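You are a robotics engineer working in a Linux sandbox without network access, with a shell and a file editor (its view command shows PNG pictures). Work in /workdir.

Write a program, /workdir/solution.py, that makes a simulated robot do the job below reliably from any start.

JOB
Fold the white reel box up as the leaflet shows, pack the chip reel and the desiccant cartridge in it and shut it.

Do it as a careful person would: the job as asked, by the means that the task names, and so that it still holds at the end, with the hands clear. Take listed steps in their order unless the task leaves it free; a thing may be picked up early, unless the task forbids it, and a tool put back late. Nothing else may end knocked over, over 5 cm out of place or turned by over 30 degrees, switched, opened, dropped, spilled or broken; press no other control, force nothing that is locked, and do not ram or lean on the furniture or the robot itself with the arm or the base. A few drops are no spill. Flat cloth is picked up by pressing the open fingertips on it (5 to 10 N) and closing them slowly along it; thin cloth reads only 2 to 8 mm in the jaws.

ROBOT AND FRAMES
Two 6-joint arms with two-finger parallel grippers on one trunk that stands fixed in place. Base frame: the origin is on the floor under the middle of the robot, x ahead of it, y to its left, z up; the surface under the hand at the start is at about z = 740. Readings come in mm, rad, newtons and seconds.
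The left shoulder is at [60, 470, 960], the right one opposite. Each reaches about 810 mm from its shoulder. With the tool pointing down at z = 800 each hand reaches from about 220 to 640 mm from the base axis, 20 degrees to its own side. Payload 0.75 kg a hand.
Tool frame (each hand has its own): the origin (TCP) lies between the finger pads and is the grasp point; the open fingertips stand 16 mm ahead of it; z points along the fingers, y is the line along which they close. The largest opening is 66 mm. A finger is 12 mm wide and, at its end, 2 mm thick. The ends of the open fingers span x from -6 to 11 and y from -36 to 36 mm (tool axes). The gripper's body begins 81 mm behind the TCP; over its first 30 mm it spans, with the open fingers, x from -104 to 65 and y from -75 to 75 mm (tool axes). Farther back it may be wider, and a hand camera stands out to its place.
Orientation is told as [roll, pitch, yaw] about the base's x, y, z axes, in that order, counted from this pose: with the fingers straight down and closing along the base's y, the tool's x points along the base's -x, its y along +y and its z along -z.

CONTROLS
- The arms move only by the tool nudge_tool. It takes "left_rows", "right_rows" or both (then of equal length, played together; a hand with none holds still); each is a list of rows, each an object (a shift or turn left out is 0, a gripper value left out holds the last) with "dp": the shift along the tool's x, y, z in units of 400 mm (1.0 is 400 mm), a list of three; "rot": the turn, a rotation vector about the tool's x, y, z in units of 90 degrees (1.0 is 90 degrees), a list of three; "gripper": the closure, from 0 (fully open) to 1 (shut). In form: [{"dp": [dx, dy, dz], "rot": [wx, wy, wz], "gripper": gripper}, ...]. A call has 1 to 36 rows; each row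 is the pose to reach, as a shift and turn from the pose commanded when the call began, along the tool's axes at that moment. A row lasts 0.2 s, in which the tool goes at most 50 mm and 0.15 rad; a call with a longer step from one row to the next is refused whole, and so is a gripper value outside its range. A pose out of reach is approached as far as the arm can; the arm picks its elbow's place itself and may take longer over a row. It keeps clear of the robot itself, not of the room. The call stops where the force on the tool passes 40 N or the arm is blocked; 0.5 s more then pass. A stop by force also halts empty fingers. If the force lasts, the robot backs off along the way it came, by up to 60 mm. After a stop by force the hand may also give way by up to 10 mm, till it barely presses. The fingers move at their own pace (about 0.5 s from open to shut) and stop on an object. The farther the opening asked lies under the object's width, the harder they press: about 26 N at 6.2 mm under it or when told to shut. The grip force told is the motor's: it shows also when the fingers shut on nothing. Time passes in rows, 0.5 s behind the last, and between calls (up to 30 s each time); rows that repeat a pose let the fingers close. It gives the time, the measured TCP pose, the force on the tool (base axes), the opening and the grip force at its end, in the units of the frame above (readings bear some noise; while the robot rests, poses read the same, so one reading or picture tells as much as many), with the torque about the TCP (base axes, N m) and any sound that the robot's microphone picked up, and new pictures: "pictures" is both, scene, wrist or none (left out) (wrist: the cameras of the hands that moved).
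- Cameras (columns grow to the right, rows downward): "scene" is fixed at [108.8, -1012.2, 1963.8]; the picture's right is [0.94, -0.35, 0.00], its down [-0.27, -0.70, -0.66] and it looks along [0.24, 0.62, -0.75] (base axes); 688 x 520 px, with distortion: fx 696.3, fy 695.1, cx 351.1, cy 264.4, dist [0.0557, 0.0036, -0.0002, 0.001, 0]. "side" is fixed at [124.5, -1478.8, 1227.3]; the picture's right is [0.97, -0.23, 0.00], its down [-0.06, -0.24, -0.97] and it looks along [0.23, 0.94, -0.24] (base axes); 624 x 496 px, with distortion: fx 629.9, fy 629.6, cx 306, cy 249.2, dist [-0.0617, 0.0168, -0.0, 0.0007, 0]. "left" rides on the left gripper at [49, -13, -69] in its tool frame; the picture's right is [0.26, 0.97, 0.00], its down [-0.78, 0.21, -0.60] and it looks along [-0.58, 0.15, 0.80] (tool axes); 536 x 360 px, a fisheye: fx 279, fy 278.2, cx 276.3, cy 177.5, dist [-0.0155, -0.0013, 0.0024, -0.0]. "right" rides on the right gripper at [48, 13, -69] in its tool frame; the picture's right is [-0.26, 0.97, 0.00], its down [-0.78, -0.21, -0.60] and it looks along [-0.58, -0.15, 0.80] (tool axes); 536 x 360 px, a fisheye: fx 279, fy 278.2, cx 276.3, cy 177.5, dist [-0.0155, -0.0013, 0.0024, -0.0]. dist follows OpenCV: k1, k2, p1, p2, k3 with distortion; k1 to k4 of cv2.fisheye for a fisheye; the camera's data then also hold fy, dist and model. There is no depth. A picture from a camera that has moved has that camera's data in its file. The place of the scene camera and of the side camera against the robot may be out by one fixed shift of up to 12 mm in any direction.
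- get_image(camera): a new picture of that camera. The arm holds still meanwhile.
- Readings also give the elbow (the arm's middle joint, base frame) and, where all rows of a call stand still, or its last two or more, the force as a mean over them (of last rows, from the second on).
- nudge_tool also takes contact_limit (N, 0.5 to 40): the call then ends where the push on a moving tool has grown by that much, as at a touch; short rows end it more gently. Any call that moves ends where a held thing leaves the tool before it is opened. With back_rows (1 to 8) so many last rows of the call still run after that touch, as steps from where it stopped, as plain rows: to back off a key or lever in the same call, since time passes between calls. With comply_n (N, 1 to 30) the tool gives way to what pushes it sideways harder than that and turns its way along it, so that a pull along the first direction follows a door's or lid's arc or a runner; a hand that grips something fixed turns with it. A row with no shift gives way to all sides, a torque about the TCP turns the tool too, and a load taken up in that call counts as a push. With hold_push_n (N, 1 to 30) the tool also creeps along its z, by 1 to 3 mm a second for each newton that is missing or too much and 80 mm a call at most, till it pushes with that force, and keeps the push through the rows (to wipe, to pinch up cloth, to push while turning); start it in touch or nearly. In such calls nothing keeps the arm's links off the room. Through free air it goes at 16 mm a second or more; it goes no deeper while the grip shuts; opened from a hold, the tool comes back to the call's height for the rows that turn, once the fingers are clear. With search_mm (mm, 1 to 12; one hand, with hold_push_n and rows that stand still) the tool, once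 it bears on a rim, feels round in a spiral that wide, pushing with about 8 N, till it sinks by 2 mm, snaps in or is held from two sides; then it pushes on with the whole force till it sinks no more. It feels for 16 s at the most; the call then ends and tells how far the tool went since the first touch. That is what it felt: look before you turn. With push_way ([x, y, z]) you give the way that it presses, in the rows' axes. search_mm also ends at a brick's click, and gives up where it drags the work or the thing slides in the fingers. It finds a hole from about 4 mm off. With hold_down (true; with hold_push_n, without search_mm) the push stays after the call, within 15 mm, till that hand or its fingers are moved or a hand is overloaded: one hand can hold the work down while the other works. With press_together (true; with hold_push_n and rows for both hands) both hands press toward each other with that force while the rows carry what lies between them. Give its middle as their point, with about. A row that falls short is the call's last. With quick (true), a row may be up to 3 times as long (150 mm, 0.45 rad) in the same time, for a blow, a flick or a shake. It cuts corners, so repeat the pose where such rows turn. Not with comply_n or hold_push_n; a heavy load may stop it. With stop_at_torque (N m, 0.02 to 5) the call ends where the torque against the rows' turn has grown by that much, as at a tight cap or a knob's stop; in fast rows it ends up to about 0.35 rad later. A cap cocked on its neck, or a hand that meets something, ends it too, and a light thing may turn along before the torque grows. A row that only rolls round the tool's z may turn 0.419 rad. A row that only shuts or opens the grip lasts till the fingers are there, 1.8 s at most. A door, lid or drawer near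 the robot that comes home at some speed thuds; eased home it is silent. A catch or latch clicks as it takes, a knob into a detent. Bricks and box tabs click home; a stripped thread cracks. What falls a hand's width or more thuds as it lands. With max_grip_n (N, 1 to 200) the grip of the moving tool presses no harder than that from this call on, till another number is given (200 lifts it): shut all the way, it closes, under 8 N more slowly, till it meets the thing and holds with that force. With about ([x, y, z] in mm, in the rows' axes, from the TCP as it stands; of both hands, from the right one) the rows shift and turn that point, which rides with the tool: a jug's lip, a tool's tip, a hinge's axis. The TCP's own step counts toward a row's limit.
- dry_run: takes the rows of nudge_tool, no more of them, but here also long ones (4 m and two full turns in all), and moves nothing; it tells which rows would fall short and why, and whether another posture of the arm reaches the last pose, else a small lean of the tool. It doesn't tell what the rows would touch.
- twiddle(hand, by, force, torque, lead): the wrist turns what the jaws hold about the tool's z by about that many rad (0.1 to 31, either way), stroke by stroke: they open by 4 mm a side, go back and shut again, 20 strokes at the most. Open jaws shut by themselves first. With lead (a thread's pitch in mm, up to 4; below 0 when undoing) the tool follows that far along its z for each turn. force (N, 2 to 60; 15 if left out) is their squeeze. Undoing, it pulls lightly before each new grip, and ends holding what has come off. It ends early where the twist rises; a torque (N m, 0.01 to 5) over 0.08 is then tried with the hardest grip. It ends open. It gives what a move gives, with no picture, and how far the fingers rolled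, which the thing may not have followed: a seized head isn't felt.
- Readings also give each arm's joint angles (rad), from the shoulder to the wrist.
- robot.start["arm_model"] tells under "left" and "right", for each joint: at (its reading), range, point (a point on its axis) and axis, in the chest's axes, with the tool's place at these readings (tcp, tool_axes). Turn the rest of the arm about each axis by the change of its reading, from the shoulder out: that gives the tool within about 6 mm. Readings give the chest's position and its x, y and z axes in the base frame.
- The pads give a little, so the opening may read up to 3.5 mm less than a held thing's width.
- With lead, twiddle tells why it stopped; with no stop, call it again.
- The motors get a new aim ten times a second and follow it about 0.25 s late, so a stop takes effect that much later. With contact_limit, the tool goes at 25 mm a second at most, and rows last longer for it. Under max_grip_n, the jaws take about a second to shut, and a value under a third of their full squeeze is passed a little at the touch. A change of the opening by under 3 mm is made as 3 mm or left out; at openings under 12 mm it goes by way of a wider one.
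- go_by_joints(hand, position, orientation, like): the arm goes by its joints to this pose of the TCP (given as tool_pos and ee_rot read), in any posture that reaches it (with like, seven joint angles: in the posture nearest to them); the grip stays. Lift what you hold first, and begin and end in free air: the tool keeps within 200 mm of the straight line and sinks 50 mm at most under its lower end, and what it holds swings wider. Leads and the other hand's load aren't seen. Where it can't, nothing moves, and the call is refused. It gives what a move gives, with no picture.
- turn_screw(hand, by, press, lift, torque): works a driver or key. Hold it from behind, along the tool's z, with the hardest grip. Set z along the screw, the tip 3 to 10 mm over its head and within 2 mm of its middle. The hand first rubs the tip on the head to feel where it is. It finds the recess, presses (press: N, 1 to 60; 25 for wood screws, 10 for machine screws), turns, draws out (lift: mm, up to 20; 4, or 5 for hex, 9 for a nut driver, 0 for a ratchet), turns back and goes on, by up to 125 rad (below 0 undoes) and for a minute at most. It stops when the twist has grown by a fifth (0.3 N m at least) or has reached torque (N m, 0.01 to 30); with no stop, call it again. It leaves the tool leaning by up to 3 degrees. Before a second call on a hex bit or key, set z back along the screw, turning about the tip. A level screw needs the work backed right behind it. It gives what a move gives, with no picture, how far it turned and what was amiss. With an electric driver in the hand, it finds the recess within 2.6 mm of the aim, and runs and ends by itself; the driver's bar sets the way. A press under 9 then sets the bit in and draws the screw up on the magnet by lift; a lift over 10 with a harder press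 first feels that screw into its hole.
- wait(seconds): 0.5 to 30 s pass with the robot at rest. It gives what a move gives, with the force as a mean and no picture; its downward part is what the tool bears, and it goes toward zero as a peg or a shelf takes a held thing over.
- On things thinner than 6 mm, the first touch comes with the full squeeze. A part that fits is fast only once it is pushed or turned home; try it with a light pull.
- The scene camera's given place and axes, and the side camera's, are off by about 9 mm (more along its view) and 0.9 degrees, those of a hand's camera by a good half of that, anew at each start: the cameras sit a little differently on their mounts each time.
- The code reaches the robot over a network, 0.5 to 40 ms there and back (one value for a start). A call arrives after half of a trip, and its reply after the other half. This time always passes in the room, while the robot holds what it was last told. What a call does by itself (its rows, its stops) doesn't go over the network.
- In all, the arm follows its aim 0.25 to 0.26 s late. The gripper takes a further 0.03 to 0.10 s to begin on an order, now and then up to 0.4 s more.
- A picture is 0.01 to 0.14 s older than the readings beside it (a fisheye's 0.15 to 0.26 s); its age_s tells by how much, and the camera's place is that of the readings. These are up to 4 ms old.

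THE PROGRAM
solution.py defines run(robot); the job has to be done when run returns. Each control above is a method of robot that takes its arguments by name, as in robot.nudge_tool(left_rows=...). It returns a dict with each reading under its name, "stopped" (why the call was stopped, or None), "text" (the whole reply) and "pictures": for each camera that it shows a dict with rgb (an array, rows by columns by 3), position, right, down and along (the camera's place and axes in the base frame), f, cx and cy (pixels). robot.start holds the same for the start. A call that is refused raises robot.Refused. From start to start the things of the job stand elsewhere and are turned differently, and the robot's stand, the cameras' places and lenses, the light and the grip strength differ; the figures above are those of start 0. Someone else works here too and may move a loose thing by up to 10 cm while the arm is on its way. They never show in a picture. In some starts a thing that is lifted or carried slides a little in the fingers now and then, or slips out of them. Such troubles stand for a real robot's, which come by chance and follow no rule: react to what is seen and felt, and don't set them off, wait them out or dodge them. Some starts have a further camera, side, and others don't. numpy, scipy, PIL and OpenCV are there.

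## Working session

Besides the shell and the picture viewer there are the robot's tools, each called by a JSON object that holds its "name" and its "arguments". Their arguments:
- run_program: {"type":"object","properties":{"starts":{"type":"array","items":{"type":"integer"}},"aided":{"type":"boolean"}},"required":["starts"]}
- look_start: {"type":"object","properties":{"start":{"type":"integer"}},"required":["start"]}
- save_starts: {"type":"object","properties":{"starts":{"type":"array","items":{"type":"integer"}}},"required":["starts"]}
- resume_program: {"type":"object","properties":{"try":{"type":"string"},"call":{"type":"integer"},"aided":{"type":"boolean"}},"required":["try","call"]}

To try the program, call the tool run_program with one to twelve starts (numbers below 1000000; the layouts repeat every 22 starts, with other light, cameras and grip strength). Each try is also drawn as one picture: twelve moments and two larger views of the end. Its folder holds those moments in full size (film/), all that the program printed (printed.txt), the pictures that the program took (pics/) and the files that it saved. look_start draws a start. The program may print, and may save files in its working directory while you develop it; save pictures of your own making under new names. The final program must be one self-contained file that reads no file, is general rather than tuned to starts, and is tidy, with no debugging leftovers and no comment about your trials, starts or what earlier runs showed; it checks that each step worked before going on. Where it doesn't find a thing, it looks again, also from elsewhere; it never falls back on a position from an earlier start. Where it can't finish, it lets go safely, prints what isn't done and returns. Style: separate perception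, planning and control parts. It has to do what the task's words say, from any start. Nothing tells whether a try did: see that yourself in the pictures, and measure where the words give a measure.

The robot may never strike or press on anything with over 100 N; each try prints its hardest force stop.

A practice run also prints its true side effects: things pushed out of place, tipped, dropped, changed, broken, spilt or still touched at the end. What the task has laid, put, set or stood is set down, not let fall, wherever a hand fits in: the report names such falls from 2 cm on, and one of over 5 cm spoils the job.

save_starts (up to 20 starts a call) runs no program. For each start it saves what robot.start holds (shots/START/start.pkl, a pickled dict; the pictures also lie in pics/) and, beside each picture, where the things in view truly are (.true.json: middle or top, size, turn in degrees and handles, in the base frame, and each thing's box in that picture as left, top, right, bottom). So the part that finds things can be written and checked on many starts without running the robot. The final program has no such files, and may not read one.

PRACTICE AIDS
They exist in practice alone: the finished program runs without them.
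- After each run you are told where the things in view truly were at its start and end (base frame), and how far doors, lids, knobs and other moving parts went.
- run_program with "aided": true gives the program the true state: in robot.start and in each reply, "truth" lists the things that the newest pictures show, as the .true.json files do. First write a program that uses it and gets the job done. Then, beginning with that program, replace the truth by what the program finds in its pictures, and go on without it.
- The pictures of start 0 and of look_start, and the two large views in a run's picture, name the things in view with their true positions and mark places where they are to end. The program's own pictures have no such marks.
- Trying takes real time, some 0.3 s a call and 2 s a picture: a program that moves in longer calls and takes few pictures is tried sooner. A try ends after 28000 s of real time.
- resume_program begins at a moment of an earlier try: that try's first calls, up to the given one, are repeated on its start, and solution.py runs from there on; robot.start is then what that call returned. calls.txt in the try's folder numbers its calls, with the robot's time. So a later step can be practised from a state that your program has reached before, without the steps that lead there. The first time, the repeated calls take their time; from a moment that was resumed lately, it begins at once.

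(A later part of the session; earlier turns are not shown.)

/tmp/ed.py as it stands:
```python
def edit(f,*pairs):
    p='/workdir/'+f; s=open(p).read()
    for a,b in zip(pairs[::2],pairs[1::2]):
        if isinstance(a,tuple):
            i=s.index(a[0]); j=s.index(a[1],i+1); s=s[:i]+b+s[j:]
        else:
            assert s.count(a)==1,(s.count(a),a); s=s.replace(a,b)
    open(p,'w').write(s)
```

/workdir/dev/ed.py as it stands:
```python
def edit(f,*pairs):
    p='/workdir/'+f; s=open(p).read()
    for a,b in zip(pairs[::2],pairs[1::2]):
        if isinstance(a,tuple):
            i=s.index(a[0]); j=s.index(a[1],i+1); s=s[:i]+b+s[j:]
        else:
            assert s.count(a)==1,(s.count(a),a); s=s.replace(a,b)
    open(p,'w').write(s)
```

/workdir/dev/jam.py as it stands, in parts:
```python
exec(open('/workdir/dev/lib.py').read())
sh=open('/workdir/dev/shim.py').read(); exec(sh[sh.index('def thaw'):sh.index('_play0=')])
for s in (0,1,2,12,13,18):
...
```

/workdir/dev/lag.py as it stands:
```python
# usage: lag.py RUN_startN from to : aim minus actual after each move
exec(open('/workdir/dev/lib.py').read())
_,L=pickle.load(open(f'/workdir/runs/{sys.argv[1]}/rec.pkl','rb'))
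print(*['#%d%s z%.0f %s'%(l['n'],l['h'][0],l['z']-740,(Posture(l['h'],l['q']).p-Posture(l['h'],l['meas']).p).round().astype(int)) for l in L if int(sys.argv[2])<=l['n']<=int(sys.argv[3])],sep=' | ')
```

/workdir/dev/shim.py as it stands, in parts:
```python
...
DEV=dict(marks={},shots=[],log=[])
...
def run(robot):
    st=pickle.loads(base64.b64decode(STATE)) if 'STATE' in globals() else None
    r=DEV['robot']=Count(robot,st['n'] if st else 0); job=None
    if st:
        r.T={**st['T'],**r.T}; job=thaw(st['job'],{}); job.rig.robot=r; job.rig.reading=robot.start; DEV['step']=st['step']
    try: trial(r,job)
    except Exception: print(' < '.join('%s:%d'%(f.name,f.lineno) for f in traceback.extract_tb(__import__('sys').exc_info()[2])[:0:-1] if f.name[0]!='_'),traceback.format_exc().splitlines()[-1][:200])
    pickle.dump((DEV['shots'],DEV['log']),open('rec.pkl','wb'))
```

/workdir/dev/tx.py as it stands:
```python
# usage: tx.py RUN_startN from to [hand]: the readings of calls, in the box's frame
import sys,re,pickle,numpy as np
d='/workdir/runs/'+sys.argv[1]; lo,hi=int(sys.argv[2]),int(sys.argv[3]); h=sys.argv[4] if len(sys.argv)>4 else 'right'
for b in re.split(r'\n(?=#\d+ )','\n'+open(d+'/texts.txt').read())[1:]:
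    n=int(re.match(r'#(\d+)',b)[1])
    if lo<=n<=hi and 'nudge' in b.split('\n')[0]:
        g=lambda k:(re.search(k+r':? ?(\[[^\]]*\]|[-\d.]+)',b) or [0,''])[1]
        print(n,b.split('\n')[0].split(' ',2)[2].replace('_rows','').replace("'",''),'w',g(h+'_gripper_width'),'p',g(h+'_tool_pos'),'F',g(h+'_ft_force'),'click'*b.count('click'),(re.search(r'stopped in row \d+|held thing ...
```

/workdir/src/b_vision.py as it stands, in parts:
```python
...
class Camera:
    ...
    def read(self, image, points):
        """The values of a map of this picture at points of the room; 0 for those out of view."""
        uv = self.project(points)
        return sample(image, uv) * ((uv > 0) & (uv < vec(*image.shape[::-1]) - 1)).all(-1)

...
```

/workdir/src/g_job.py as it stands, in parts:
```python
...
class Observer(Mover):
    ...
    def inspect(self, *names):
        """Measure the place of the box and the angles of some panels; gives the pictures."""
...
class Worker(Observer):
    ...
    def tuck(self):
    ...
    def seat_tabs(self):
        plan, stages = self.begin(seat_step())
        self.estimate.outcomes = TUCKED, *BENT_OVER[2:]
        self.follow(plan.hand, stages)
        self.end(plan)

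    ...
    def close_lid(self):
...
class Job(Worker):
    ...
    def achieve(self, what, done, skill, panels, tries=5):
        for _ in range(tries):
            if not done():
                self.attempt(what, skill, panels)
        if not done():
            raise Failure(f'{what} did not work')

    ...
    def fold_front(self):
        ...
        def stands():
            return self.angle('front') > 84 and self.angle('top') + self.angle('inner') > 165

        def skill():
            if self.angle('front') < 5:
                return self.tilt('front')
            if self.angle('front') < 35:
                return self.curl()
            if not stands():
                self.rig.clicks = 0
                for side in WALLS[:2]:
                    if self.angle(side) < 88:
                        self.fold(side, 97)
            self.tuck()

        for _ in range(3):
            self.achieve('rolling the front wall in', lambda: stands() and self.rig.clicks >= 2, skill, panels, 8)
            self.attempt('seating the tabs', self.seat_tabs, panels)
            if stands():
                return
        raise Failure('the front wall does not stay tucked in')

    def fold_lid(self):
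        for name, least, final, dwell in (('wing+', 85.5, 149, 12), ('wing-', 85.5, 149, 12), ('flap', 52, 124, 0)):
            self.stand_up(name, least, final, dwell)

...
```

{"name": "resume_program", "arguments": {"try": "100_start5", "call": 363, "aided": true}}

```text
start 5: the program ran to its end; ended at 929 s after 29 calls; force stops 0; side effects: none; picture: runs/104_start5/film.png
truly, at the start (base frame, mm): white reel box middle [474.0, -44.0, 741.0], turned 18.0 degrees; chip reel middle [617.0, -295.0, 835.0], turned 28.0 degrees; white reel box inside top [473.0, -43.0, 743.0], turned 18.0 degrees; desiccant cartridge middle [329.0, 446.0, 748.0], turned -167.0 degrees; white reel box left side middle [348.0, -85.0, 741.0], turned to 0.0 degrees (shut 90.0, open 0.0); white reel box left front ear middle [391.0, -216.0, 741.0], turned to 0.0 degrees (shut 90.0, open 0.0); white reel box left lid wing middle [272.0, 177.0, 741.0], turned to 0.0 degrees (shut 90.0, open 0.0); white reel box left back ear middle [305.0, 45.0, 741.0], turned to 0.0 degrees (shut 90.0, open 0.0); white reel box lid middle [390.0, 212.0, 741.0], turned to 0.0 degrees (shut 90.0, open 0.0); white reel box back wall middle [431.0, 86.0, 741.0], turned to -0.0 degrees (shut 90.0, open 0.0); white reel box front wall middle [516.0, -175.0, 741.0], turned to -0.0 degrees (shut 90.0, open 0.0); white reel box wall top middle [525.0, -202.0, 741.0], turned to -0.0 degrees (shut 90.0, open 0.0); white reel box lid flap middle [350.0, 333.0, 741.0], turned to 0.0 degrees (shut 90.0, open 0.0); white reel box inner wall middle [534.0, -229.0, 741.0], turned to 0.0 degrees (shut 90.0, open 0.0); white reel box right lid wing middle [505.0, 253.0, 741.0], turned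 to 0.0 degrees (shut 90.0, open 0.0); white reel box right back ear middle [556.0, 127.0, 741.0], turned to 0.0 degrees (shut 90.0, open 0.0)
truly, at the end (base frame, mm): white reel box middle [433.0, -11.0, 742.0], turned -11.0 degrees; chip reel middle [617.0, -295.0, 835.0], turned 28.0 degrees; white reel box inside top [434.0, -10.0, 743.0], turned -11.0 degrees; desiccant cartridge middle [322.0, 560.0, 748.0], turned 180.0 degrees; white reel box left lid wing middle [368.0, 281.0, 742.0], turned to 1.2 degrees (shut 90.0, open 0.0); white reel box lid flap middle [512.0, 378.0, 742.0], turned to 0.1 degrees (shut 90.0, open 0.0); white reel box lid middle [487.0, 253.0, 741.0], turned to -0.0 degrees (shut 90.0, open 0.0); white reel box wall top middle [412.0, -117.0, 793.0], turned to 78.8 degrees (shut 90.0, open 0.0); white reel box front wall middle [411.0, -121.0, 767.0], turned to 89.6 degrees (shut 90.0, open 0.0); white reel box inner wall middle [413.0, -114.0, 769.0], turned to 100.2 degrees (shut 90.0, open 0.0); white reel box left back ear middle [379.0, 114.0, 767.0], turned to 83.1 degrees (shut 90.0, open 0.0); reel holder middle [615.0, -296.0, 761.0], turned -62.0 degrees; white reel box right front ear middle [488.0, -133.0, 767.0], turned to 89.6 degrees (shut 90.0, open 0.0); white reel box left front ear middle [336.0, -102.0, 767.0], turned to 89.6 degrees (shut 90.0, open 0.0); white reel box right lid wing middle [608.0, 232.0, 742.0], turned to 1.3 degrees (shut 90.0, open 0.0); white reel box back wall middle [461.0, 123.0, 742.0], turned to 0.0 degrees (shut 90.0, open 0.0)
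truly, parts that move: white reel box left side turns from 90 (shut) to 0 (open) degrees: 0 at the start, 0 to 90 on the way, 89.8 at the end; white reel box left front ear turns from 90 (shut) to 0 (open) degrees: 0 at the start, 0 to 90.1 on the way, 89.6 at the end; white reel box left lid wing turns from 90 (shut) to 0 (open) degrees: 0 at the start, 0 to 1.3 on the way, 1.2 at the end; white reel box left back ear turns from 90 (shut) to 0 (open) degrees: 0 at the start, 0 to 83.5 on the way, 83.1 at the end; white reel box lid turns from 90 (shut) to 0 (open) degrees: 0 at the start, 0 to 0 on the way, -0 at the end; white reel box back wall turns from 90 (shut) to 0 (open) degrees: -0 at the start, -0.4 to 0.1 on the way, 0 at the end; white reel box front wall turns from 90 (shut) to 0 (open) degrees: -0 at the start, -0 to 90.5 on the way, 89.6 at the end; white reel box wall top turns from 90 (shut) to 0 (open) degrees: -0 at the start, -0 to 98.5 on the way, 78.8 at the end
```

```bash
cd /workdir && python3 dev/tx.py 104_start5 372 390 | grep right;  python3 dev/lag.py 104_start5 372 390; dev/mk "free whole do t2" 100_start0 399
```

```text
375 {right: 13} w 65.9 p [388.0, -213.5, 855.4] F [2.0, 1.0, 3.8]  
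382 {right: 2} w 40.0 p [386.3, -214.3, 855.7] F [8.8, 5.2, -2.6]  
383 {right: 36} w 41.9 p [403.8, -127.4, 793.2] F [-4.4, -1.1, 17.7]  
384 {right: 3} w 30.2 p [406.2, -115.5, 791.4] F [-2.3, -2.4, 13.9]  
385 {right: 17} w 25.2 p [408.0, -105.2, 757.9] F [8.5, 11.7, -8.5]  
388 {right: 19} w 8.3 p [410.4, -114.8, 761.4] F [9.6, 10.1, -5.4]  
389 {right: 20} w 8.5 p [411.0, -115.2, 761.2] F [8.6, 10.1, -6.3]  
390 {right: 20} w 8.5 p [410.7, -115.3, 760.9] F [9.8, 9.5, -6.3]  
#373l z320 [-1 -1  2] | #374l z38 [1 1 1] | #375r z111 [ 1  2 -1] | #378l z3 [0 0 0] | #379l z3 [0 0 0] | #382r z111 [ 1  1 -1] | #384r z45 [ 1  1 -1] | #385r z7 [ 3 -4  4] | #386l z38 [ 3 -4  4] | #387l z320 [-2  0  2] | #388r z6 [ 0 -1  0] | #389r z6 [-1  0  0] | #390r z6 [-1  0  0]
call 399
```

{"name": "resume_program", "arguments": {"try": "100_start0", "call": 399, "aided": true}}

```text
start 0: the program ran to its end; ended at 1013 s after 18 calls; force stops 0; side effects: none; picture: runs/105_start0/film.png
truly, at the start (base frame, mm): white reel box middle [437.0, -51.0, 741.0], turned 13.0 degrees; chip reel middle [527.0, -387.0, 835.0], turned 13.0 degrees; white reel box inside top [436.0, -50.0, 743.0], turned 13.0 degrees; desiccant cartridge middle [558.0, 379.0, 748.0], turned 62.0 degrees; white reel box back wall middle [406.0, 82.0, 741.0], turned to -0.0 degrees (shut 90.0, open 0.0); white reel box left back ear middle [277.0, 52.0, 741.0], turned to 0.0 degrees (shut 90.0, open 0.0); white reel box lid middle [376.0, 211.0, 741.0], turned to 0.0 degrees (shut 90.0, open 0.0); white reel box left lid wing middle [256.0, 187.0, 741.0], turned to 0.0 degrees (shut 90.0, open 0.0); white reel box right back ear middle [535.0, 112.0, 741.0], turned to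 0.0 degrees (shut 90.0, open 0.0); white reel box right lid wing middle [494.0, 242.0, 741.0], turned to 0.0 degrees (shut 90.0, open 0.0); white reel box left side middle [308.0, -81.0, 741.0], turned to 0.0 degrees (shut 90.0, open 0.0); white reel box lid flap middle [347.0, 335.0, 741.0], turned to 0.0 degrees (shut 90.0, open 0.0); white reel box right side middle [566.0, -22.0, 741.0], turned to 0.0 degrees (shut 90.0, open 0.0); white reel box front wall middle [468.0, -185.0, 741.0], turned to -0.0 degrees (shut 90.0, open 0.0); white reel box left front ear middle [339.0, -215.0, 741.0], turned to 0.0 degrees (shut 90.0, open 0.0)
truly, at the end (base frame, mm): white reel box middle [398.0, -7.0, 742.0], turned -5.0 degrees; chip reel middle [527.0, -387.0, 835.0], turned 13.0 degrees; white reel box inside top [398.0, -5.0, 743.0], turned -5.0 degrees; desiccant cartridge middle [579.0, 541.0, 748.0], turned 0.0 degrees; white reel box lid flap middle [429.0, 389.0, 742.0], turned to 0.1 degrees (shut 90.0, open 0.0); reel holder middle [526.0, -388.0, 761.0], turned -77.0 degrees; white reel box lid middle [419.0, 262.0, 741.0], turned to 0.0 degrees (shut 90.0, open 0.0); white reel box left lid wing middle [297.0, 275.0, 742.0], turned to 1.3 degrees (shut 90.0, open 0.0); white reel box wall top middle [389.0, -115.0, 793.0], turned to 79.7 degrees (shut 90.0, open 0.0); white reel box right lid wing middle [541.0, 255.0, 742.0], turned to 1.2 degrees (shut 90.0, open 0.0); white reel box front wall middle [389.0, -118.0, 767.0], turned to 89.5 degrees (shut 90.0, open 0.0); white reel box inner wall middle [389.0, -111.0, 769.0], turned to 99.3 degrees (shut 90.0, open 0.0); white reel box left back ear middle [329.0, 109.0, 767.0], turned to 86.6 degrees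 (shut 90.0, open 0.0); white reel box left front ear middle [312.0, -109.0, 767.0], turned to 89.6 degrees (shut 90.0, open 0.0); white reel box back wall middle [408.0, 130.0, 742.0], turned to -0.0 degrees (shut 90.0, open 0.0); white reel box right back ear middle [484.0, 98.0, 767.0], turned to 82.9 degrees (shut 90.0, open 0.0)
truly, parts that move: white reel box back wall turns from 90 (shut) to 0 (open) degrees: -0 at the start, -3.5 to 9.9 on the way, -0 at the end; white reel box left back ear turns from 90 (shut) to 0 (open) degrees: 0 at the start, -49 to 146.7 on the way, 86.6 at the end; white reel box lid turns from 90 (shut) to 0 (open) degrees: 0 at the start, -2.1 to 3.7 on the way, 0 at the end; white reel box left lid wing turns from 90 (shut) to 0 (open) degrees: 0 at the start, 0 to 1.4 on the way, 1.3 at the end; white reel box right back ear turns from 90 (shut) to 0 (open) degrees: 0 at the start, -27.9 to 140.9 on the way, 82.9 at the end; white reel box right lid wing turns from 90 (shut) to 0 (open) degrees: 0 at the start, 0 to 3.1 on the way, 1.2 at the end; white reel box left side turns from 90 (shut) to 0 (open) degrees: 0 at the start, 0 to 151.9 on the way, 90 at the end; white reel box lid flap turns from 90 (shut) to 0 (open) degrees: 0 at the start, -0.1 to 0.1 on the way, 0.1 at the end
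```

```bash
cd /workdir && python3 dev/tx.py 105_start0 408 430 | grep right;  python3 dev/lag.py 105_start0 408 430
```

```text
408 {right: 2} w 39.8 p [384.3, -214.1, 858.9] F [9.1, 3.7, -2.9]  
409 {right: 36} w 41.3 p [391.9, -126.3, 796.9] F [-2.7, 0.1, 18.1]  
410 {right: 3} w 30.0 p [393.7, -114.2, 793.8] F [-4.2, -4.6, 12.0]  
411 {right: 17} w 24.6 p [391.1, -108.0, 761.3] F [9.1, 9.8, -7.6]  
414 {right: 19} w 8.2 p [392.2, -116.3, 763.4] F [9.8, 9.8, -5.9]  
415 {right: 20} w 8.2 p [392.1, -115.6, 763.5] F [10.0, 8.1, -5.6] clickclick 
416 {right: 10} w 30.4 p [392.4, -105.3, 848.6] F [1.3, 1.4, -5.1]  
417 {right: 14} w 65.9 p [391.0, -372.2, 1075.3] F [8.4, 1.6, 2.1]  
#408r z111 [ 0  1 -1] | #410r z45 [-2  1  0] | #411r z7 [ 0 -1  2] | #412l z39 [-1 -1 -1] | #413l z320 [-2 -2  1] | #414r z6 [-2  1 -1] | #415r z6 [-1  0 -1] | #416r z90 [-1 -1 -2] | #417r z320 [-1  0  1]
```

```bash
cd /workdir && python3 dev/tx.py 104_start5 391 393; grep -h -o '.\{80\}click.\{120\}' runs/104_start5/texts.txt runs/105_start0/texts.txt runs/100_start[1467]/texts.txt | cut -c1-260; grep -h click runs/105_start0/texts.txt | cut -c1-300; head -3 runs/104_start5/log.txt
```

```text
391 {right: 10} w 30.4 p [411.9, -105.3, 845.5] F [-0.7, 0.3, -5.5]  
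392 {right: 14} w 66.1 p [386.9, -375.0, 1071.5] F [8.3, 1.7, 3.0]  
heard: click, click
   =>  E(0,-1,-0.1)[428 -8 y-11 ] r0:X l1:0.83
#363 t852 tuck  r2:0.72 r3:0.74 {0.37 r f1s0 E(-1,-1,-0.4)}
```

```bash
cd /workdir && grep -c heard runs/104_start5/texts.txt runs/091_start*/texts.txt runs/085_start*/texts.txt | tr '\n' ' '; grep -h -A1 -E "tuck|seat" runs/091_start5/log.txt runs/085_start*/log.txt | grep -v '^--' | cut -c1-130; cat runs/104_start5/printed.txt | head -3; ls runs/104_start5
```

```text
runs/104_start5/texts.txt:0 runs/091_start0/texts.txt:0 runs/091_start1/texts.txt:1 runs/091_start18/texts.txt:0 runs/091_start21/texts.txt:0 runs/091_start4/texts.txt:0 runs/091_start5/texts.txt:0 runs/091_start6/texts.txt:0 runs/091_start7/texts.txt:1 runs/085_start0/texts.txt:1 runs/085_start1/texts.txt:0 runs/085_start12/texts.txt:1 runs/085_start13/texts.txt:0 runs/085_start18/texts.txt:0 runs/085_start2/texts.txt:1 runs/085_start21/texts.txt:1 runs/085_start4/texts.txt:1 #347 t841 tuck  r57:0.75 r58:0.72 {0.57 r f1s12 E(1,-3,-0.2)} <STOP stopped in row 25 (right hand): the force on the t> !!stopped 
   => front=49~1/49.2 top=34~9/41.1 inner=10~8/1.8 E(-1,-1,-0.3)[432 -13 y-10 ] OFF back ear- 84/76 OFF top 34/41 OFF inner 10/2 r
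#384 t925 tuck  r63:0.93 r64:0.83 {0.74 r f1s12 E(-2,-2,-0.8)}
   => front=49~1/51.4 top=53~7/53.0 inner=60~7/62.0 E(-1,-1,-0.4)[428 -19 y-12 ] OFF back ear- 82/76 r65:0.87 l66:0.94
#424 t1022 tuck  r69:0.62 r70:0.76 {0.74 r f1s12 E(1,-1,-0.3)} <STOP stopped in row 24 (right hand): the force on the t> !!stopped
   => front=44~1/44.4 top=50~5/54.1 inner=62~5/57.4 E(-1,-2,-0.2)[427 -18 y-12 ] OFF top 50/54 OFF inner 62/57 l71:0.94 r72:0.86
#461 t1104 tuck  r75:0.65 r76:0.55 {0.74 r f1s12 E(0,-2,-0.3)} <STOP stopped in row 22 (right hand): the force on the t> !!stopped
   => front=85~1/40.1 top=48~5/54.8 inner=49~6/52.0 E(-3,-2,-0.4)[429 -15 y-12 ] OFF front 85/40 OFF top 48/55 l77:0.92 r78:0.80
#498 t1188 tuck  r83:X r84:X {0.74 r f1s12 E(-1,-2,-0.3)} <STOP stopped in row 22 (right hand): the force on the t> !!stopped in r
   => front=30~2/30.5 top=53~6/55.5 inner=64~6/55.3 E(-3,-2,-0.0)[428 -14 y-12 ] OFF inner 64/55 l85:0.78 r86:0.84
#388 t941 tuck  r64:0.83 r65:0.86 {0.74 r f1s12 E(-1,3,-0.3)} <click> <click>
   => front=88~1/89.5 top=81~2/80.9 inner=98~2/98.2 E(-1,2,0.0)[407 -60 y-5 ] r66:0.92
#378 t927 tuck  r63:0.86 r64:0.88 {0.74 r f1s12 E(-3,-3,-0.9)} <held thing> <STOP stopped in row 10 (left hand): the force on the 
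   => front=49~1/51.8 top=24~5/31.4 inner=19~5/72.0 E(-2,-3,-0.6)[415 -5 y-13 ] OFF top 24/31 OFF inner 19/72 r65:0.67 l66:X
#438 t1078 tuck  r71:X r72:X {0.74 r f1s12 E(-1,-3,-0.3)} <STOP stopped in row 22 (right hand): the force on the t> !!stopped in r
   => front=48~1/51.8 top=29~4/31.6 inner=15~5/72.1 E(-3,-3,-0.5)[414 -6 y-13 ] OFF inner 15/72 r73:0.72 l74:X
#366 t910 tuck  r64:X r65:X {0.74 r f1s12 E(6,0,-0.1)} <STOP stopped in row 19 (right hand): the force on the t> !!stopped in row 
   => front=43~1/50.4 top=28~5/29.8 inner=22~5/4.9 E(5,-2,-0.0)[390 -17 y-4 ] OFF front 43/50 OFF inner 22/5 r66:0.90 l67:0.81
#416 t1026 tuck  r72:X r73:X {0.74 r f1s12 E(5,-1,-0.0)} <held thing> <click> <click>
   => front=89~1/89.5 top=81~2/79.8 inner=98~2/99.3 E(6,-1,-0.3)[389 -15 y-4 ] r74:0.96
#380 t951 tuck  r68:0.78 r69:0.78 {0.32 r f1s-12 E(-1,1,-0.3)} <STOP stopped in row 19 (right hand): the force on the t> !!stopped
   => front=51~1/48.1 top=39~6/22.9 inner=28~5/8.3 E(-1,2,-0.2)[498 25 y10 ] OFF top 39/23 OFF inner 28/8 r70:0.93 l71:0.75
#436 t1078 tuck  r76:0.83 r77:0.76 {0.58 r f1s-12 E(0,2,-0.1)} <STOP stopped in row 15 (right hand): the force on the t> !!stopped
   => front=52~1/48.7 top=39~6/31.2 inner=28~6/11.6 E(-1,2,-0.3)[496 25 y10 ] OFF top 39/31 OFF inner 28/12 r78:0.93 l79:0.76
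#498 t1222 tuck  r84:0.83 r85:0.70 {0.62 r f1s-12 E(-0,1,-0.1)} <STOP stopped in row 22 (right hand): the force on the t> !!stoppe
   => front=52~2/49.1 top=39~6/23.4 inner=28~6/8.3 E(-1,2,0.1)[493 46 y10 ] OFF top 39/23 OFF inner 28/8 r86:0.93 l87:0.77
#547 t1346 tuck  r96:X r97:X {0.73 r f1s12 E(-2,2,0.2)} <STOP stopped in row 20 (right hand): the force on the t> !!stopped in row
   => front=50~3/50.7 top=39~7/29.6 inner=28~7/3.4 E(-3,1,-0.2)[413 55 y-5 ] OFF top 39/30 OFF inner 28/3 r98:0.79 l99:0.80
#622 t1526 tuck  r104:0.86 r105:0.88 {0.58 r f1s0 E(-1,1,-0.1)} <click> <click>
   => front=88~1/89.5 top=81~2/80.9 inner=98~2/98.2 E(-1,0,-0.2)[412 55 y-5 ] l106:0.86
#360 t930 tuck  r60:0.82 r61:0.74 {0.74 r f1s12 E(1,2,-0.0)} <click> <click>
   => front=88~1/89.5 top=81~2/81.5 inner=98~2/97.6 E(1,3,0.5)[405 10 y-14 ] r62:0.92
#425 t1064 tuck  r69:0.63 r70:0.84 {0.25 r f1s0 E(3,4,0.3)} <click> <click>
   => front=89~1/89.5 top=81~2/80.7 inner=98~2/98.4 E(0,4,-0.3)[404 -67 y-5 ] r71:0.92
calls.txt
film
film.png
log.txt
marks.pkl
pics
printed.txt
rec.pkl
solution.py
texts.txt
```

```bash
cd /workdir && cat > /tmp/e.py <<'E'
exec(open('/workdir/dev/ed.py').read())
edit('src/g_job.py',
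("            self.tuck()\n\n        for _ in range(3):","    def fold_lid"),'''            self.tuck()
            self.inspect(*panels)
            if stands():
                self.seat_tabs()

        self.achieve('rolling the front wall in', lambda: stands() and self.rig.clicks >= 2, skill, panels, 8)

''')
edit('dev/shim.py',"job.rig.robot=r; job.rig.reading=robot.start;","job.rig.robot=r; job.rig.reading=robot.start; job.estimate.__dict__.setdefault('outcomes',());")
E
python3 /tmp/e.py; cat > dev/t1.py <<'E'
SLOW=('flap_path',); SHOW=('back','lid','flap','wing-','wing+')
def trial(robot,job):
    DEV['job']=job; job.close_lid()
E
dev/mk "free whole slow t1" 100_start6 672
```

```text
call 672
```

{"name": "resume_program", "arguments": {"try": "100_start6", "call": 672, "aided": true}}

```text
start 6: the program ran to its end; ended at 1765 s after 70 calls; force stops 0; side effects: none; picture: runs/106_start6/film.png
truly, at the start (base frame, mm): white reel box middle [459.0, -12.0, 741.0], turned -5.0 degrees; chip reel middle [393.0, -392.0, 835.0], turned -12.0 degrees; white reel box inside top [459.0, -11.0, 743.0], turned -5.0 degrees; desiccant cartridge middle [471.0, 480.0, 748.0], turned 122.0 degrees; white reel box left back ear middle [341.0, 136.0, 741.0], turned to 0.0 degrees (shut 90.0, open 0.0); white reel box left lid wing middle [363.0, 271.0, 741.0], turned to 0.0 degrees (shut 90.0, open 0.0); white reel box back wall middle [472.0, 124.0, 741.0], turned to -0.0 degrees (shut 90.0, open 0.0); white reel box lid middle [485.0, 256.0, 741.0], turned to 0.0 degrees (shut 90.0, open 0.0); white reel box left side middle [327.0, 0.0, 741.0], turned to 0.0 degrees (shut 90.0, open 0.0); white reel box left front ear middle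 [315.0, -137.0, 741.0], turned to 0.0 degrees (shut 90.0, open 0.0); white reel box front wall middle [446.0, -149.0, 741.0], turned to -0.0 degrees (shut 90.0, open 0.0); white reel box wall top middle [443.0, -178.0, 741.0], turned to -0.0 degrees (shut 90.0, open 0.0); white reel box inner wall middle [441.0, -206.0, 741.0], turned to 0.0 degrees (shut 90.0, open 0.0); white reel box lid flap middle [497.0, 383.0, 741.0], turned to 0.0 degrees (shut 90.0, open 0.0); white reel box right back ear middle [603.0, 111.0, 741.0], turned to 0.0 degrees (shut 90.0, open 0.0); white reel box right lid wing middle [607.0, 247.0, 741.0], turned to 0.0 degrees (shut 90.0, open 0.0)
truly, at the end (base frame, mm): white reel box middle [406.0, -7.0, 741.0], turned -1.0 degrees; chip reel middle [404.0, -6.0, 752.0], turned -46.0 degrees; white reel box inside top [406.0, -6.0, 743.0], turned -1.0 degrees; desiccant cartridge middle [405.0, -12.0, 770.0], turned -91.0 degrees; reel holder middle [392.0, -392.0, 761.0], turned -102.0 degrees; white reel box lid flap middle [405.0, -95.0, 907.0], turned to -5.8 degrees (shut 90.0, open 0.0); white reel box wall top middle [405.0, -116.0, 793.0], turned to 90.3 degrees (shut 90.0, open 0.0); white reel box front wall middle [405.0, -119.0, 767.0], turned to 89.4 degrees (shut 90.0, open 0.0); white reel box inner wall middle [405.0, -112.0, 767.0], turned to 88.9 degrees (shut 90.0, open 0.0); white reel box left front ear middle [327.0, -115.0, 767.0], turned to 89.6 degrees (shut 90.0, open 0.0); white reel box back wall middle [407.0, 107.0, 767.0], turned to 84.1 degrees (shut 90.0, open 0.0); white reel box right front ear middle [482.0, -116.0, 767.0], turned to 89.6 degrees (shut 90.0, open 0.0); white reel box left back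 ear middle [328.0, 102.0, 767.0], turned to 89.2 degrees (shut 90.0, open 0.0); white reel box right back ear middle [484.0, 101.0, 767.0], turned to 89.3 degrees (shut 90.0, open 0.0); white reel box lid middle [406.0, 16.0, 844.0], turned to 67.2 degrees (shut 90.0, open 0.0)
truly, parts that move: white reel box left back ear turns from 90 (shut) to 0 (open) degrees: 0 at the start, -9.9 to 141.9 on the way, 89.2 at the end; white reel box left lid wing turns from 90 (shut) to 0 (open) degrees: 0 at the start, 0 to 156.5 on the way, 87.9 at the end; white reel box back wall turns from 90 (shut) to 0 (open) degrees: -0 at the start, -3.6 to 90.5 on the way, 84.1 at the end; white reel box lid turns from 90 (shut) to 0 (open) degrees: 0 at the start, -5.7 to 92.9 on the way, 67.2 at the end; white reel box left side turns from 90 (shut) to 0 (open) degrees: 0 at the start, 0 to 139.4 on the way, 89.3 at the end; white reel box left front ear turns from 90 (shut) to 0 (open) degrees: 0 at the start, -10 to 145.1 on the way, 89.6 at the end; white reel box front wall turns from 90 (shut) to 0 (open) degrees: -0 at the start, -0 to 91.6 on the way, 89.4 at the end; white reel box wall top turns from 90 (shut) to 0 (open) degrees: -0 at the start, -0 to 98.2 on the way, 90.3 at the end
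<lambda>:2655 < close_lid:2432 < <lambda>:2655 < trial:2740 <run_path>.Done
```

```bash
cd /workdir && dev/pk 40; for r in 085_start0 085_start2 085_start4 085_start12 085_start21; do grep -A1 close_lid runs/$r/log.txt | cut -c1-110; done
```

```text
0 35 8 58 85 90 at [-123 35] lag [2 0 1] w50 F [-6 -4 4] [2 1 3] c2
1 35 8 58 85 90 at [-116 35] lag [0 1 1] w50 F [-6 -4 4] [1 0 1] c2
0 90 73 58 85 90 at [-156 38] lag [-1 1 0] w50 F [6 5 -6] [-8 8 3] c2
1 90 73 58 85 90 at [-164 96] lag [1 -1 -1] w66 F [-0 -0 -8] [-10 9 3] c2
0 90 73 58 85 90 at [-132 104] lag [1 -0 1] w50 F [-7 -5 0] [-8 8 3] c2
1 90 73 58 85 90 at [-117 102] lag [1 -1 1] w50 F [-7 -5 2] [-9 9 3] c2
2 90 73 62 85 90 at [-113 98] lag [1 -2 0] w50 F [-7 -7 2] [-8 8 3] c2
3 90 73 79 85 90 at [-107 94] lag [0 -2 -1] w50 F [-7 -10 2] [-8 8 4] c2
4 86 82 75 85 90 at [-98 93] lag [0 -5 -4] w50 F [-8 -10 2] [-8 8 2] c2
5 86 82 73 85 90 at [-94 90] lag [-2 -3 -2] w50 F [-7 -11 4] [-7 10 4] c2
0 90 89 4 85 90 at [-83 63] lag [6 -13 -6] w50 F [-5 -6 12] [-7 10 8] c2
0 90 88 8 85 90 at [-94 63] lag [5 -10 -5] w50 F [5 7 -3] [-7 11 9] c2
1 90 88 10 85 90 at [-125 64] lag [0 0 -1] w50 F [8 6 -5] [-8 11 12] c2
2 90 88 10 85 90 at [-166 97] lag [1 1 -2] w66 F [9 5 -5] [-7 11 9] c2
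0 90 88 11 88 90 at [-150 126] lag [1 0 -1] w50 F [2 0 -7] [-6 9 10] c2
1 90 88 12 88 90 at [-74 118] lag [2 -1 0] w50 F [-7 -7 -0] [-8 9 11] c2
2 90 88 12 88 90 at [-74 87] lag [4 -1 2] w50 F [1 2 4] [-7 10 10] c2
3 88 92 -31 88 90 at [-75 55] lag [4 -0 -1] w50 F [-2 -4 16] [-7 10 7] c2
0 86 80 -7 88 90 at [-73 102] lag [2 -2 1] w50 F [0 1 -5] [9 -8 -4] c2
end 84 67 -6 88 90 at [-360 318] lag [2 1 2] w66 F [8 1 2] [8 -3 3] c2
#888 t2255 close_lid  r148:0.72 {0.50 r l26 E(-1,1,-0.1)} r149:0.73
   => lid=93~1/94.1? E(-2,1,-1.1)[403 -10 y0 ] l151:0.81
#633 t1616 close_lid  r104:0.82 {0.80 r l26 E(6,-1,-0.1)} r105:0.84
   => lid=94~1/94.1? E(6,-1,0.1)[398 -10 y0 ] OFF inner 105/99 l107:0.92
```

```bash
cd /workdir && wc src/*.py && cat src/a_geom.py
```

```text
   335   1775  13335 src/a_geom.py
   447   2999  23677 src/b_vision.py
   104    768   6016 src/c_find.py
   214   1298  10557 src/e_plan.py
   347   2764  20685 src/e_plan2.py
   387   2682  22006 src/e_plan3.py
   196    995   9567 src/f_control.py
   548   2290  24059 src/g_job.py
  2578  15571 129902 total
"""Fold the reel box, pack the chip reel and the desiccant cartridge, and shut it.

Lengths are in mm and forces in N; angles are in rad, except hinge angles and hand attitudes (degrees).
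The box frame has its origin on the table under the middle of the base, u across the box and v toward the lid.
"""
import copy
import re
from contextlib import suppress
from dataclasses import dataclass, field, replace
from functools import partial
from itertools import islice, product

import cv2
import numpy as np
from scipy.spatial.transform import Rotation

# ======================================================================================================
# Geometry
# ======================================================================================================

TABLE = 740.
EX, EY, EZ = np.eye(3)
HAND_DOWN = np.diag([-1., 1., -1.])


class Failure(Exception):
    """A step could not be done."""


class Unreachable(Failure):
    """A pose is out of reach or too near to something."""


def vec(*values):
    return np.array(values, float)


def unit(v):
    v = np.asarray(v, float)
    return v / (np.linalg.norm(v, axis=-1, keepdims=True) + 1e-12)


def rot(v):
    return cv2.Rodrigues(np.asarray(v, float))[0]


def rotvec(R):
    return Rotation.from_matrix(R).as_rotvec()


def turn(axis, degrees):
    return rot(np.asarray(axis, float) * np.radians(degrees))


def polar(radius, degrees):
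    return radius * np.cos(np.radians(degrees)), radius * np.sin(np.radians(degrees))


def wrap(angle):
    return (angle + np.pi) % (2 * np.pi) - np.pi


def twist(axis, point):
    """Angular and linear velocity of a unit turn about an axis through a point."""
    return np.r_[axis, np.cross(point, axis)]


def slide(axis):
    return np.r_[0., 0., 0., axis]


def hand_axes(along, closing):
    """Tool axes with the fingers pointing along one direction and closing as nearly as may be along another."""
    z = unit(along)
    y = unit(closing - z * (z @ closing))
    return np.stack([np.cross(y, z), y, z], 1)


def inside(outline, points):
    a = np.asarray(outline, float)
    b = np.roll(a, -1, 0)
    x, y = points[..., 0, None], points[..., 1, None]
    crossing = a[:, 0] + (y - a[:, 1]) * (b[:, 0] - a[:, 0]) / (b[:, 1] - a[:, 1] + 1e-9)
    return (((a[:, 1] > y) != (b[:, 1] > y)) & (x < crossing)).sum(-1) % 2 == 1


# ======================================================================================================
# Models: the arms
# ======================================================================================================

HANDS = ('left', 'right')
SHOULDER = {'left': vec(60, 470, 960), 'right': vec(60, -470, 960)}
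UPPER_ARM, FOREARM, WRIST, ELBOW_OFFSET = 305.94, 300., 199.75, 0.1974
STIFFNESS = vec(95, 265, 227, 35, 37, 20) * 1000
LOWEST, HIGHEST = vec(-3, -1.5, .42, -3.04, .2, -3.04), vec(3, 1.21, 2.9, 3.04, 2.18, 3.04)
OPEN = 66.
TIP_X, TIP_Z, TIP_HALF_WIDTH = 3.5, 16., 5.2


def other(hand):
    return HANDS[hand == 'left']


def fingertip(finger=0, gap=OPEN, corner=0):
    """The end of a finger (-1 or 1 along the tool's y; 0 for shut jaws) in tool axes."""
    return vec(TIP_X + corner * TIP_HALF_WIDTH, finger * gap / 2, TIP_Z)


def _about(i, j, angle):
    R = np.zeros(np.shape(angle) + (3, 3))
    R[..., i, i] = R[..., j, j] = np.cos(angle)
    R[..., j, i], R[..., i, j], R[..., 3 - i - j, 3 - i - j] = np.sin(angle), -np.sin(angle), 1
    return R


about_y, about_z = partial(_about, 2, 0), partial(_about, 0, 1)


class Posture:
    """Forward kinematics of one or many sets of joints: waist, shoulder, elbow, forearm roll, wrist pitch and roll."""

    def __init__(self, hand, q):
        q = np.moveaxis(q, -1, 0)
        self.waist = about_z(q[0])
        self.forearm = self.waist @ about_y(q[1] + q[2])
        self.rolled = self.forearm @ about_z(q[3])
        self.R = self.rolled @ about_y(q[4]) @ about_z(q[5])
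        self.shoulder = SHOULDER[hand]
        self.elbow = self.shoulder + UPPER_ARM * (self.waist @ about_y(q[1] + ELBOW_OFFSET))[..., 2]
        self.wrist = self.elbow + FOREARM * self.forearm[..., 2]
        self.p = self.wrist + WRIST * self.R[..., 2]

    def joint_lines(self):
        """The axis of each joint, and a point on it."""
        axes = EZ, self.waist[..., 1], self.waist[..., 1], self.forearm[..., 2], self.rolled[..., 1], self.R[..., 2]
        origins = self.shoulder, self.shoulder, self.elbow, self.wrist, self.wrist, self.wrist
        return [np.stack(np.broadcast_arrays(*part), -2) for part in (axes, origins)]

    def jacobian(self, point):
        """Velocity of a point of the hand for each joint."""
        axes, origins = self.joint_lines()
        return np.cross(axes, point[..., None, :] - origins)

    def digging(self, point, way):
        """How much harder a point presses on the table for each newton of friction as it slides along a way."""
        J = self.jacobian(point)
        yielding = np.einsum('...j,...ji->...i', J[..., 2] / STIFFNESS, J)
        return (yielding * way).sum(-1) / yielding[..., 2]


def joint_margin(q):
    return np.minimum(q - LOWEST, HIGHEST - q).min(-1)


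def inverse(hand, p, R):
    """Joint angles for poses of the TCP, and their margin to the limits (negative: out of reach)."""
    x, y, z = np.moveaxis(p - WRIST * R[..., 2] - SHOULDER[hand], -1, 0)
    cosine = (x * x + y * y + z * z - UPPER_ARM ** 2 - FOREARM ** 2) / (2 * UPPER_ARM * FOREARM)
    waist, bend = np.arctan2(y, x), np.arccos(np.clip(cosine, -1, 1))
    upper = np.arctan2(np.hypot(x, y), z) - np.arctan2(FOREARM * np.sin(bend), UPPER_ARM + FOREARM * np.cos(bend))
    M = np.swapaxes(about_z(waist) @ about_y(upper + bend), -1, -2) @ R
    q = np.stack([waist, upper - ELBOW_OFFSET, bend + ELBOW_OFFSET, np.arctan2(M[..., 1, 2], M[..., 0, 2]),
                  np.arccos(np.clip(M[..., 2, 2], -1, 1)), np.arctan2(M[..., 2, 1], -M[..., 2, 0])], -1)
    return q, joint_margin(q) - 3 * np.maximum(cosine - 1, 0)


class Kinematics:
    """An arm with its errors: six joint offsets, a shift of its foot and two tilts of it."""
    USUAL = vec(0, 0, 0, 0, 0, 0, 0, 0, 4.5, 0, 0)
    SPREAD = vec(.015, .02, .02, .035, .025, .035, 3, 3, 3, .005, .005)

    def __init__(self, hand, errors):
        self.hand, self.offsets = hand, errors[:6]
        self.tilt = rot([errors[9], errors[10], 0])
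        self.shift = SHOULDER[hand] - self.tilt @ SHOULDER[hand] + errors[6:9]

    def pose(self, q):
        posture = Posture(self.hand, q + self.offsets)
        return posture.p @ self.tilt.T + self.shift, self.tilt @ posture.R

    def joints(self, p, R):
        q, margin = inverse(self.hand, (p - self.shift) @ self.tilt, self.tilt.T @ R)
        return q - self.offsets, np.where(margin < -.2, margin, joint_margin(q - self.offsets))

    def twists(self, q):
        """How each error moves the hand."""
        posture = Posture(self.hand, q + self.offsets)
        return np.array([twist(a, o) for a, o in zip(*posture.joint_lines())]
                        + [slide(a) for a in np.eye(3)] + [twist(a, posture.shoulder) for a in (EX, EY)])


# ======================================================================================================
# Models: the box
# ======================================================================================================

CARD = 3.
INNER_FACE, FRONT_EDGE = 103.6, 221.
SIDE_U, EAR_V, WALL_V, WALL, LID_V, FLAP_V, WING_U = 106.5, 108.2, 111.6, 51.6, 162.5, 375.6, 102.


def _mirror(outline):
    return [(-u, v) for u, v in outline][::-1]


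def _symmetric(half):
    return half + _mirror(half)


_SIDE = [(SIDE_U, -EAR_V), (158.1, -EAR_V), (158.1, EAR_V), (SIDE_U, EAR_V)]
_BACK_EAR = [(109.5, EAR_V), (156.3, EAR_V), (156.3, 147.5), (146.3, 166.5), (109.5, 166.5)]
_FRONT_EAR = [(109.5, -169.5), (146.3, -169.5), (156.3, -150.5), (156.3, -EAR_V), (109.5, -EAR_V)]
_WING = [(WING_U, 167), (113, 171.5), (124, 181.5), (136, 197), (145.5, 215), (145.5, 352), (WING_U, 369)]
_INNER = [(43, -221), (45, -224), (73, -224), (75, -221), (102, -221), (104, -169.2)]

# name: parent, a point on the crease, direction away from the crease, outline; all on the flat blank
PANELS = {
    'base': (None, None, None, _symmetric([(SIDE_U, -WALL_V), (SIDE_U, WALL_V)])),
    'side+': ('base', (SIDE_U, 0), (1, 0), _SIDE),
    'side-': ('base', (-SIDE_U, 0), (-1, 0), _mirror(_SIDE)),
    'back ear+': ('side+', (0, EAR_V), (0, 1), _BACK_EAR),
    'back ear-': ('side-', (0, EAR_V), (0, 1), _mirror(_BACK_EAR)),
    'front ear+': ('side+', (0, -EAR_V), (0, -1), _FRONT_EAR),
    'front ear-': ('side-', (0, -EAR_V), (0, -1), _mirror(_FRONT_EAR)),
    'front': ('base', (0, -WALL_V), (0, -1), _symmetric([(108, -162.7), (108, -WALL_V)])),
    'top': ('front', (0, -162.7), (0, -1), _symmetric([(104.3, -169.2), (104.3, -162.7)])),
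    'inner': ('top', (0, -169.2), (0, -1), _symmetric(_INNER)),
    'back': ('base', (0, WALL_V), (0, 1), _symmetric([(108, WALL_V), (108, LID_V)])),
    'lid': ('back', (0, LID_V), (0, 1), _symmetric([(WING_U, LID_V), (WING_U, FLAP_V)])),
    'wing+': ('lid', (WING_U, 0), (1, 0), _WING),
    'wing-': ('lid', (-WING_U, 0), (-1, 0), _mirror(_WING)),
    'flap': ('lid', (0, FLAP_V), (0, 1), _symmetric([(99, FLAP_V), (86, 418.5)])),
}
NAMES = list(PANELS)
HINGES = NAMES[1:]


def _lineage(name):
    return [name] + _lineage(PANELS[name][0]) if name else []


CARRIES = np.array([[hinge in _lineage(name) for hinge in HINGES] for name in NAMES])


def sided(name, sign):
    return name + ('+' if sign > 0 else '-')


class Box:
    """The box at one place, with its hinges at given angles."""

    def __init__(self, x, y, yaw, angles=None):
        self.origin, self.yaw, self.R = vec(x, y, TABLE), yaw, about_z(yaw)
        self.angles = {name: 0. for name in HINGES} | (angles or {})
        self.frames, self.hinges = {'base': (self.R, self.origin)}, {}
        for name in HINGES:
            parent, point, out, _ = PANELS[name]
            R, t = self.frames[parent]
            axis, centre = vec(out[1], -out[0], 0), vec(*point, CARD / 2)
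            folded = R @ turn(axis, self.angles[name])
            self.frames[name] = (folded, t + (R - folded) @ centre)
            self.hinges[name] = (R @ axis, t + R @ centre)

    def folded(self, angles):
        return Box(*self.origin[:2], self.yaw, self.angles | angles)

    def placed(self, x, y, yaw):
        return Box(x, y, yaw, self.angles)

    @property
    def site(self):
        return vec(*self.origin[:2], self.yaw)

    def at(self, u, v, z=0., panel='base'):
        R, t = self.frames[panel]
        return t + R @ vec(u, v, z)

    def way(self, u, v, z=0.):
        return self.R @ vec(u, v, z)

    def local(self, points):
        return (points - self.origin) @ self.R

    def place(self, points, panels):
        """Where points of the flat blank are now."""
        R, t = (np.array([self.frames[name][i] for name in NAMES])[panels] for i in (0, 1))
        return np.einsum('nij,nj->ni', R, points) + t


# ======================================================================================================
# Models: the things to pack
# ======================================================================================================

REEL_RADIUS, REEL_WIDTH, REEL_HEIGHT, BITE = 89., 18., 835., 24.
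CARTRIDGE = vec(56, 36, 17) / 2


def ring(radius, first=0, last=330, count=12):
    return [polar(radius, degrees) for degrees in np.linspace(first, last, count)]


def placed(points, sites):
    """Points of a thing's own frame at one or many sites (x, y, yaw)."""
    return points @ np.swapaxes(about_z(sites[..., 2]), -1, -2) + (sites * vec(1, 1, 0))[..., None, :]


@dataclass
class Shape:
    """How a thing looks: its colour, points on it, points around it, and points whose hull is its outline."""
    tone: str
    core: list
    halo: list
    corners: list = None

    def raised(self, height):
        return Shape(self.tone, *(np.array(points) + height * EZ for points in (self.core, self.halo, self.corners)))


def _on_leaflet(up, across):
    return 96 * up, 210 * across, 872 + 132 * up


SHAPES = {
    'reel': Shape('reel', [(x, 0, REEL_HEIGHT + z) for x, z in ring(76, -30, 210, 9) + ring(30, 0, 270, 4)],
                  [(x, 0, REEL_HEIGHT + z) for x, z in ring(115, -15, 195, 8)],
                  [(x, y, REEL_HEIGHT + z) for x, z in ring(REEL_RADIUS, 0, 354, 60) for y in (-REEL_WIDTH / 2, REEL_WIDTH / 2)]),
    'lying reel': Shape('reel', [(x, y, TABLE + REEL_WIDTH) for x, y in ring(80) + ring(20, 0, 270, 4)], [(x, y, TABLE + 9) for x, y in ring(115)],
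                        [(x, y, TABLE + z) for x, y in ring(REEL_RADIUS, 0, 354, 60) for z in (0, REEL_WIDTH)]),
    'cartridge': Shape('card', [(x, y, TABLE + 13) for x, y in ring(12, 0, 288, 5)], [(x, y, TABLE + 8) for x, y in ring(48)],
                       [CARTRIDGE * corner + (TABLE + CARTRIDGE[2]) * EZ for corner in product((-1, 1), repeat=3)]),
    'leaflet': Shape('card', [_on_leaflet(*at) for at in product((-.85, -.3, .3, .85), (-.88, -.3, .3, .88))],
                     [_on_leaflet(*at) for at in [*product((-.8, 0, .8), (-1.14, 1.14)), *product((1.16,), (-.7, 0, .7))]]
                     + [(-120, y, TABLE) for y in (-170, -60, 60, 170)], [_on_leaflet(*at) for at in product((-1, 1), repeat=2)]),
}
```

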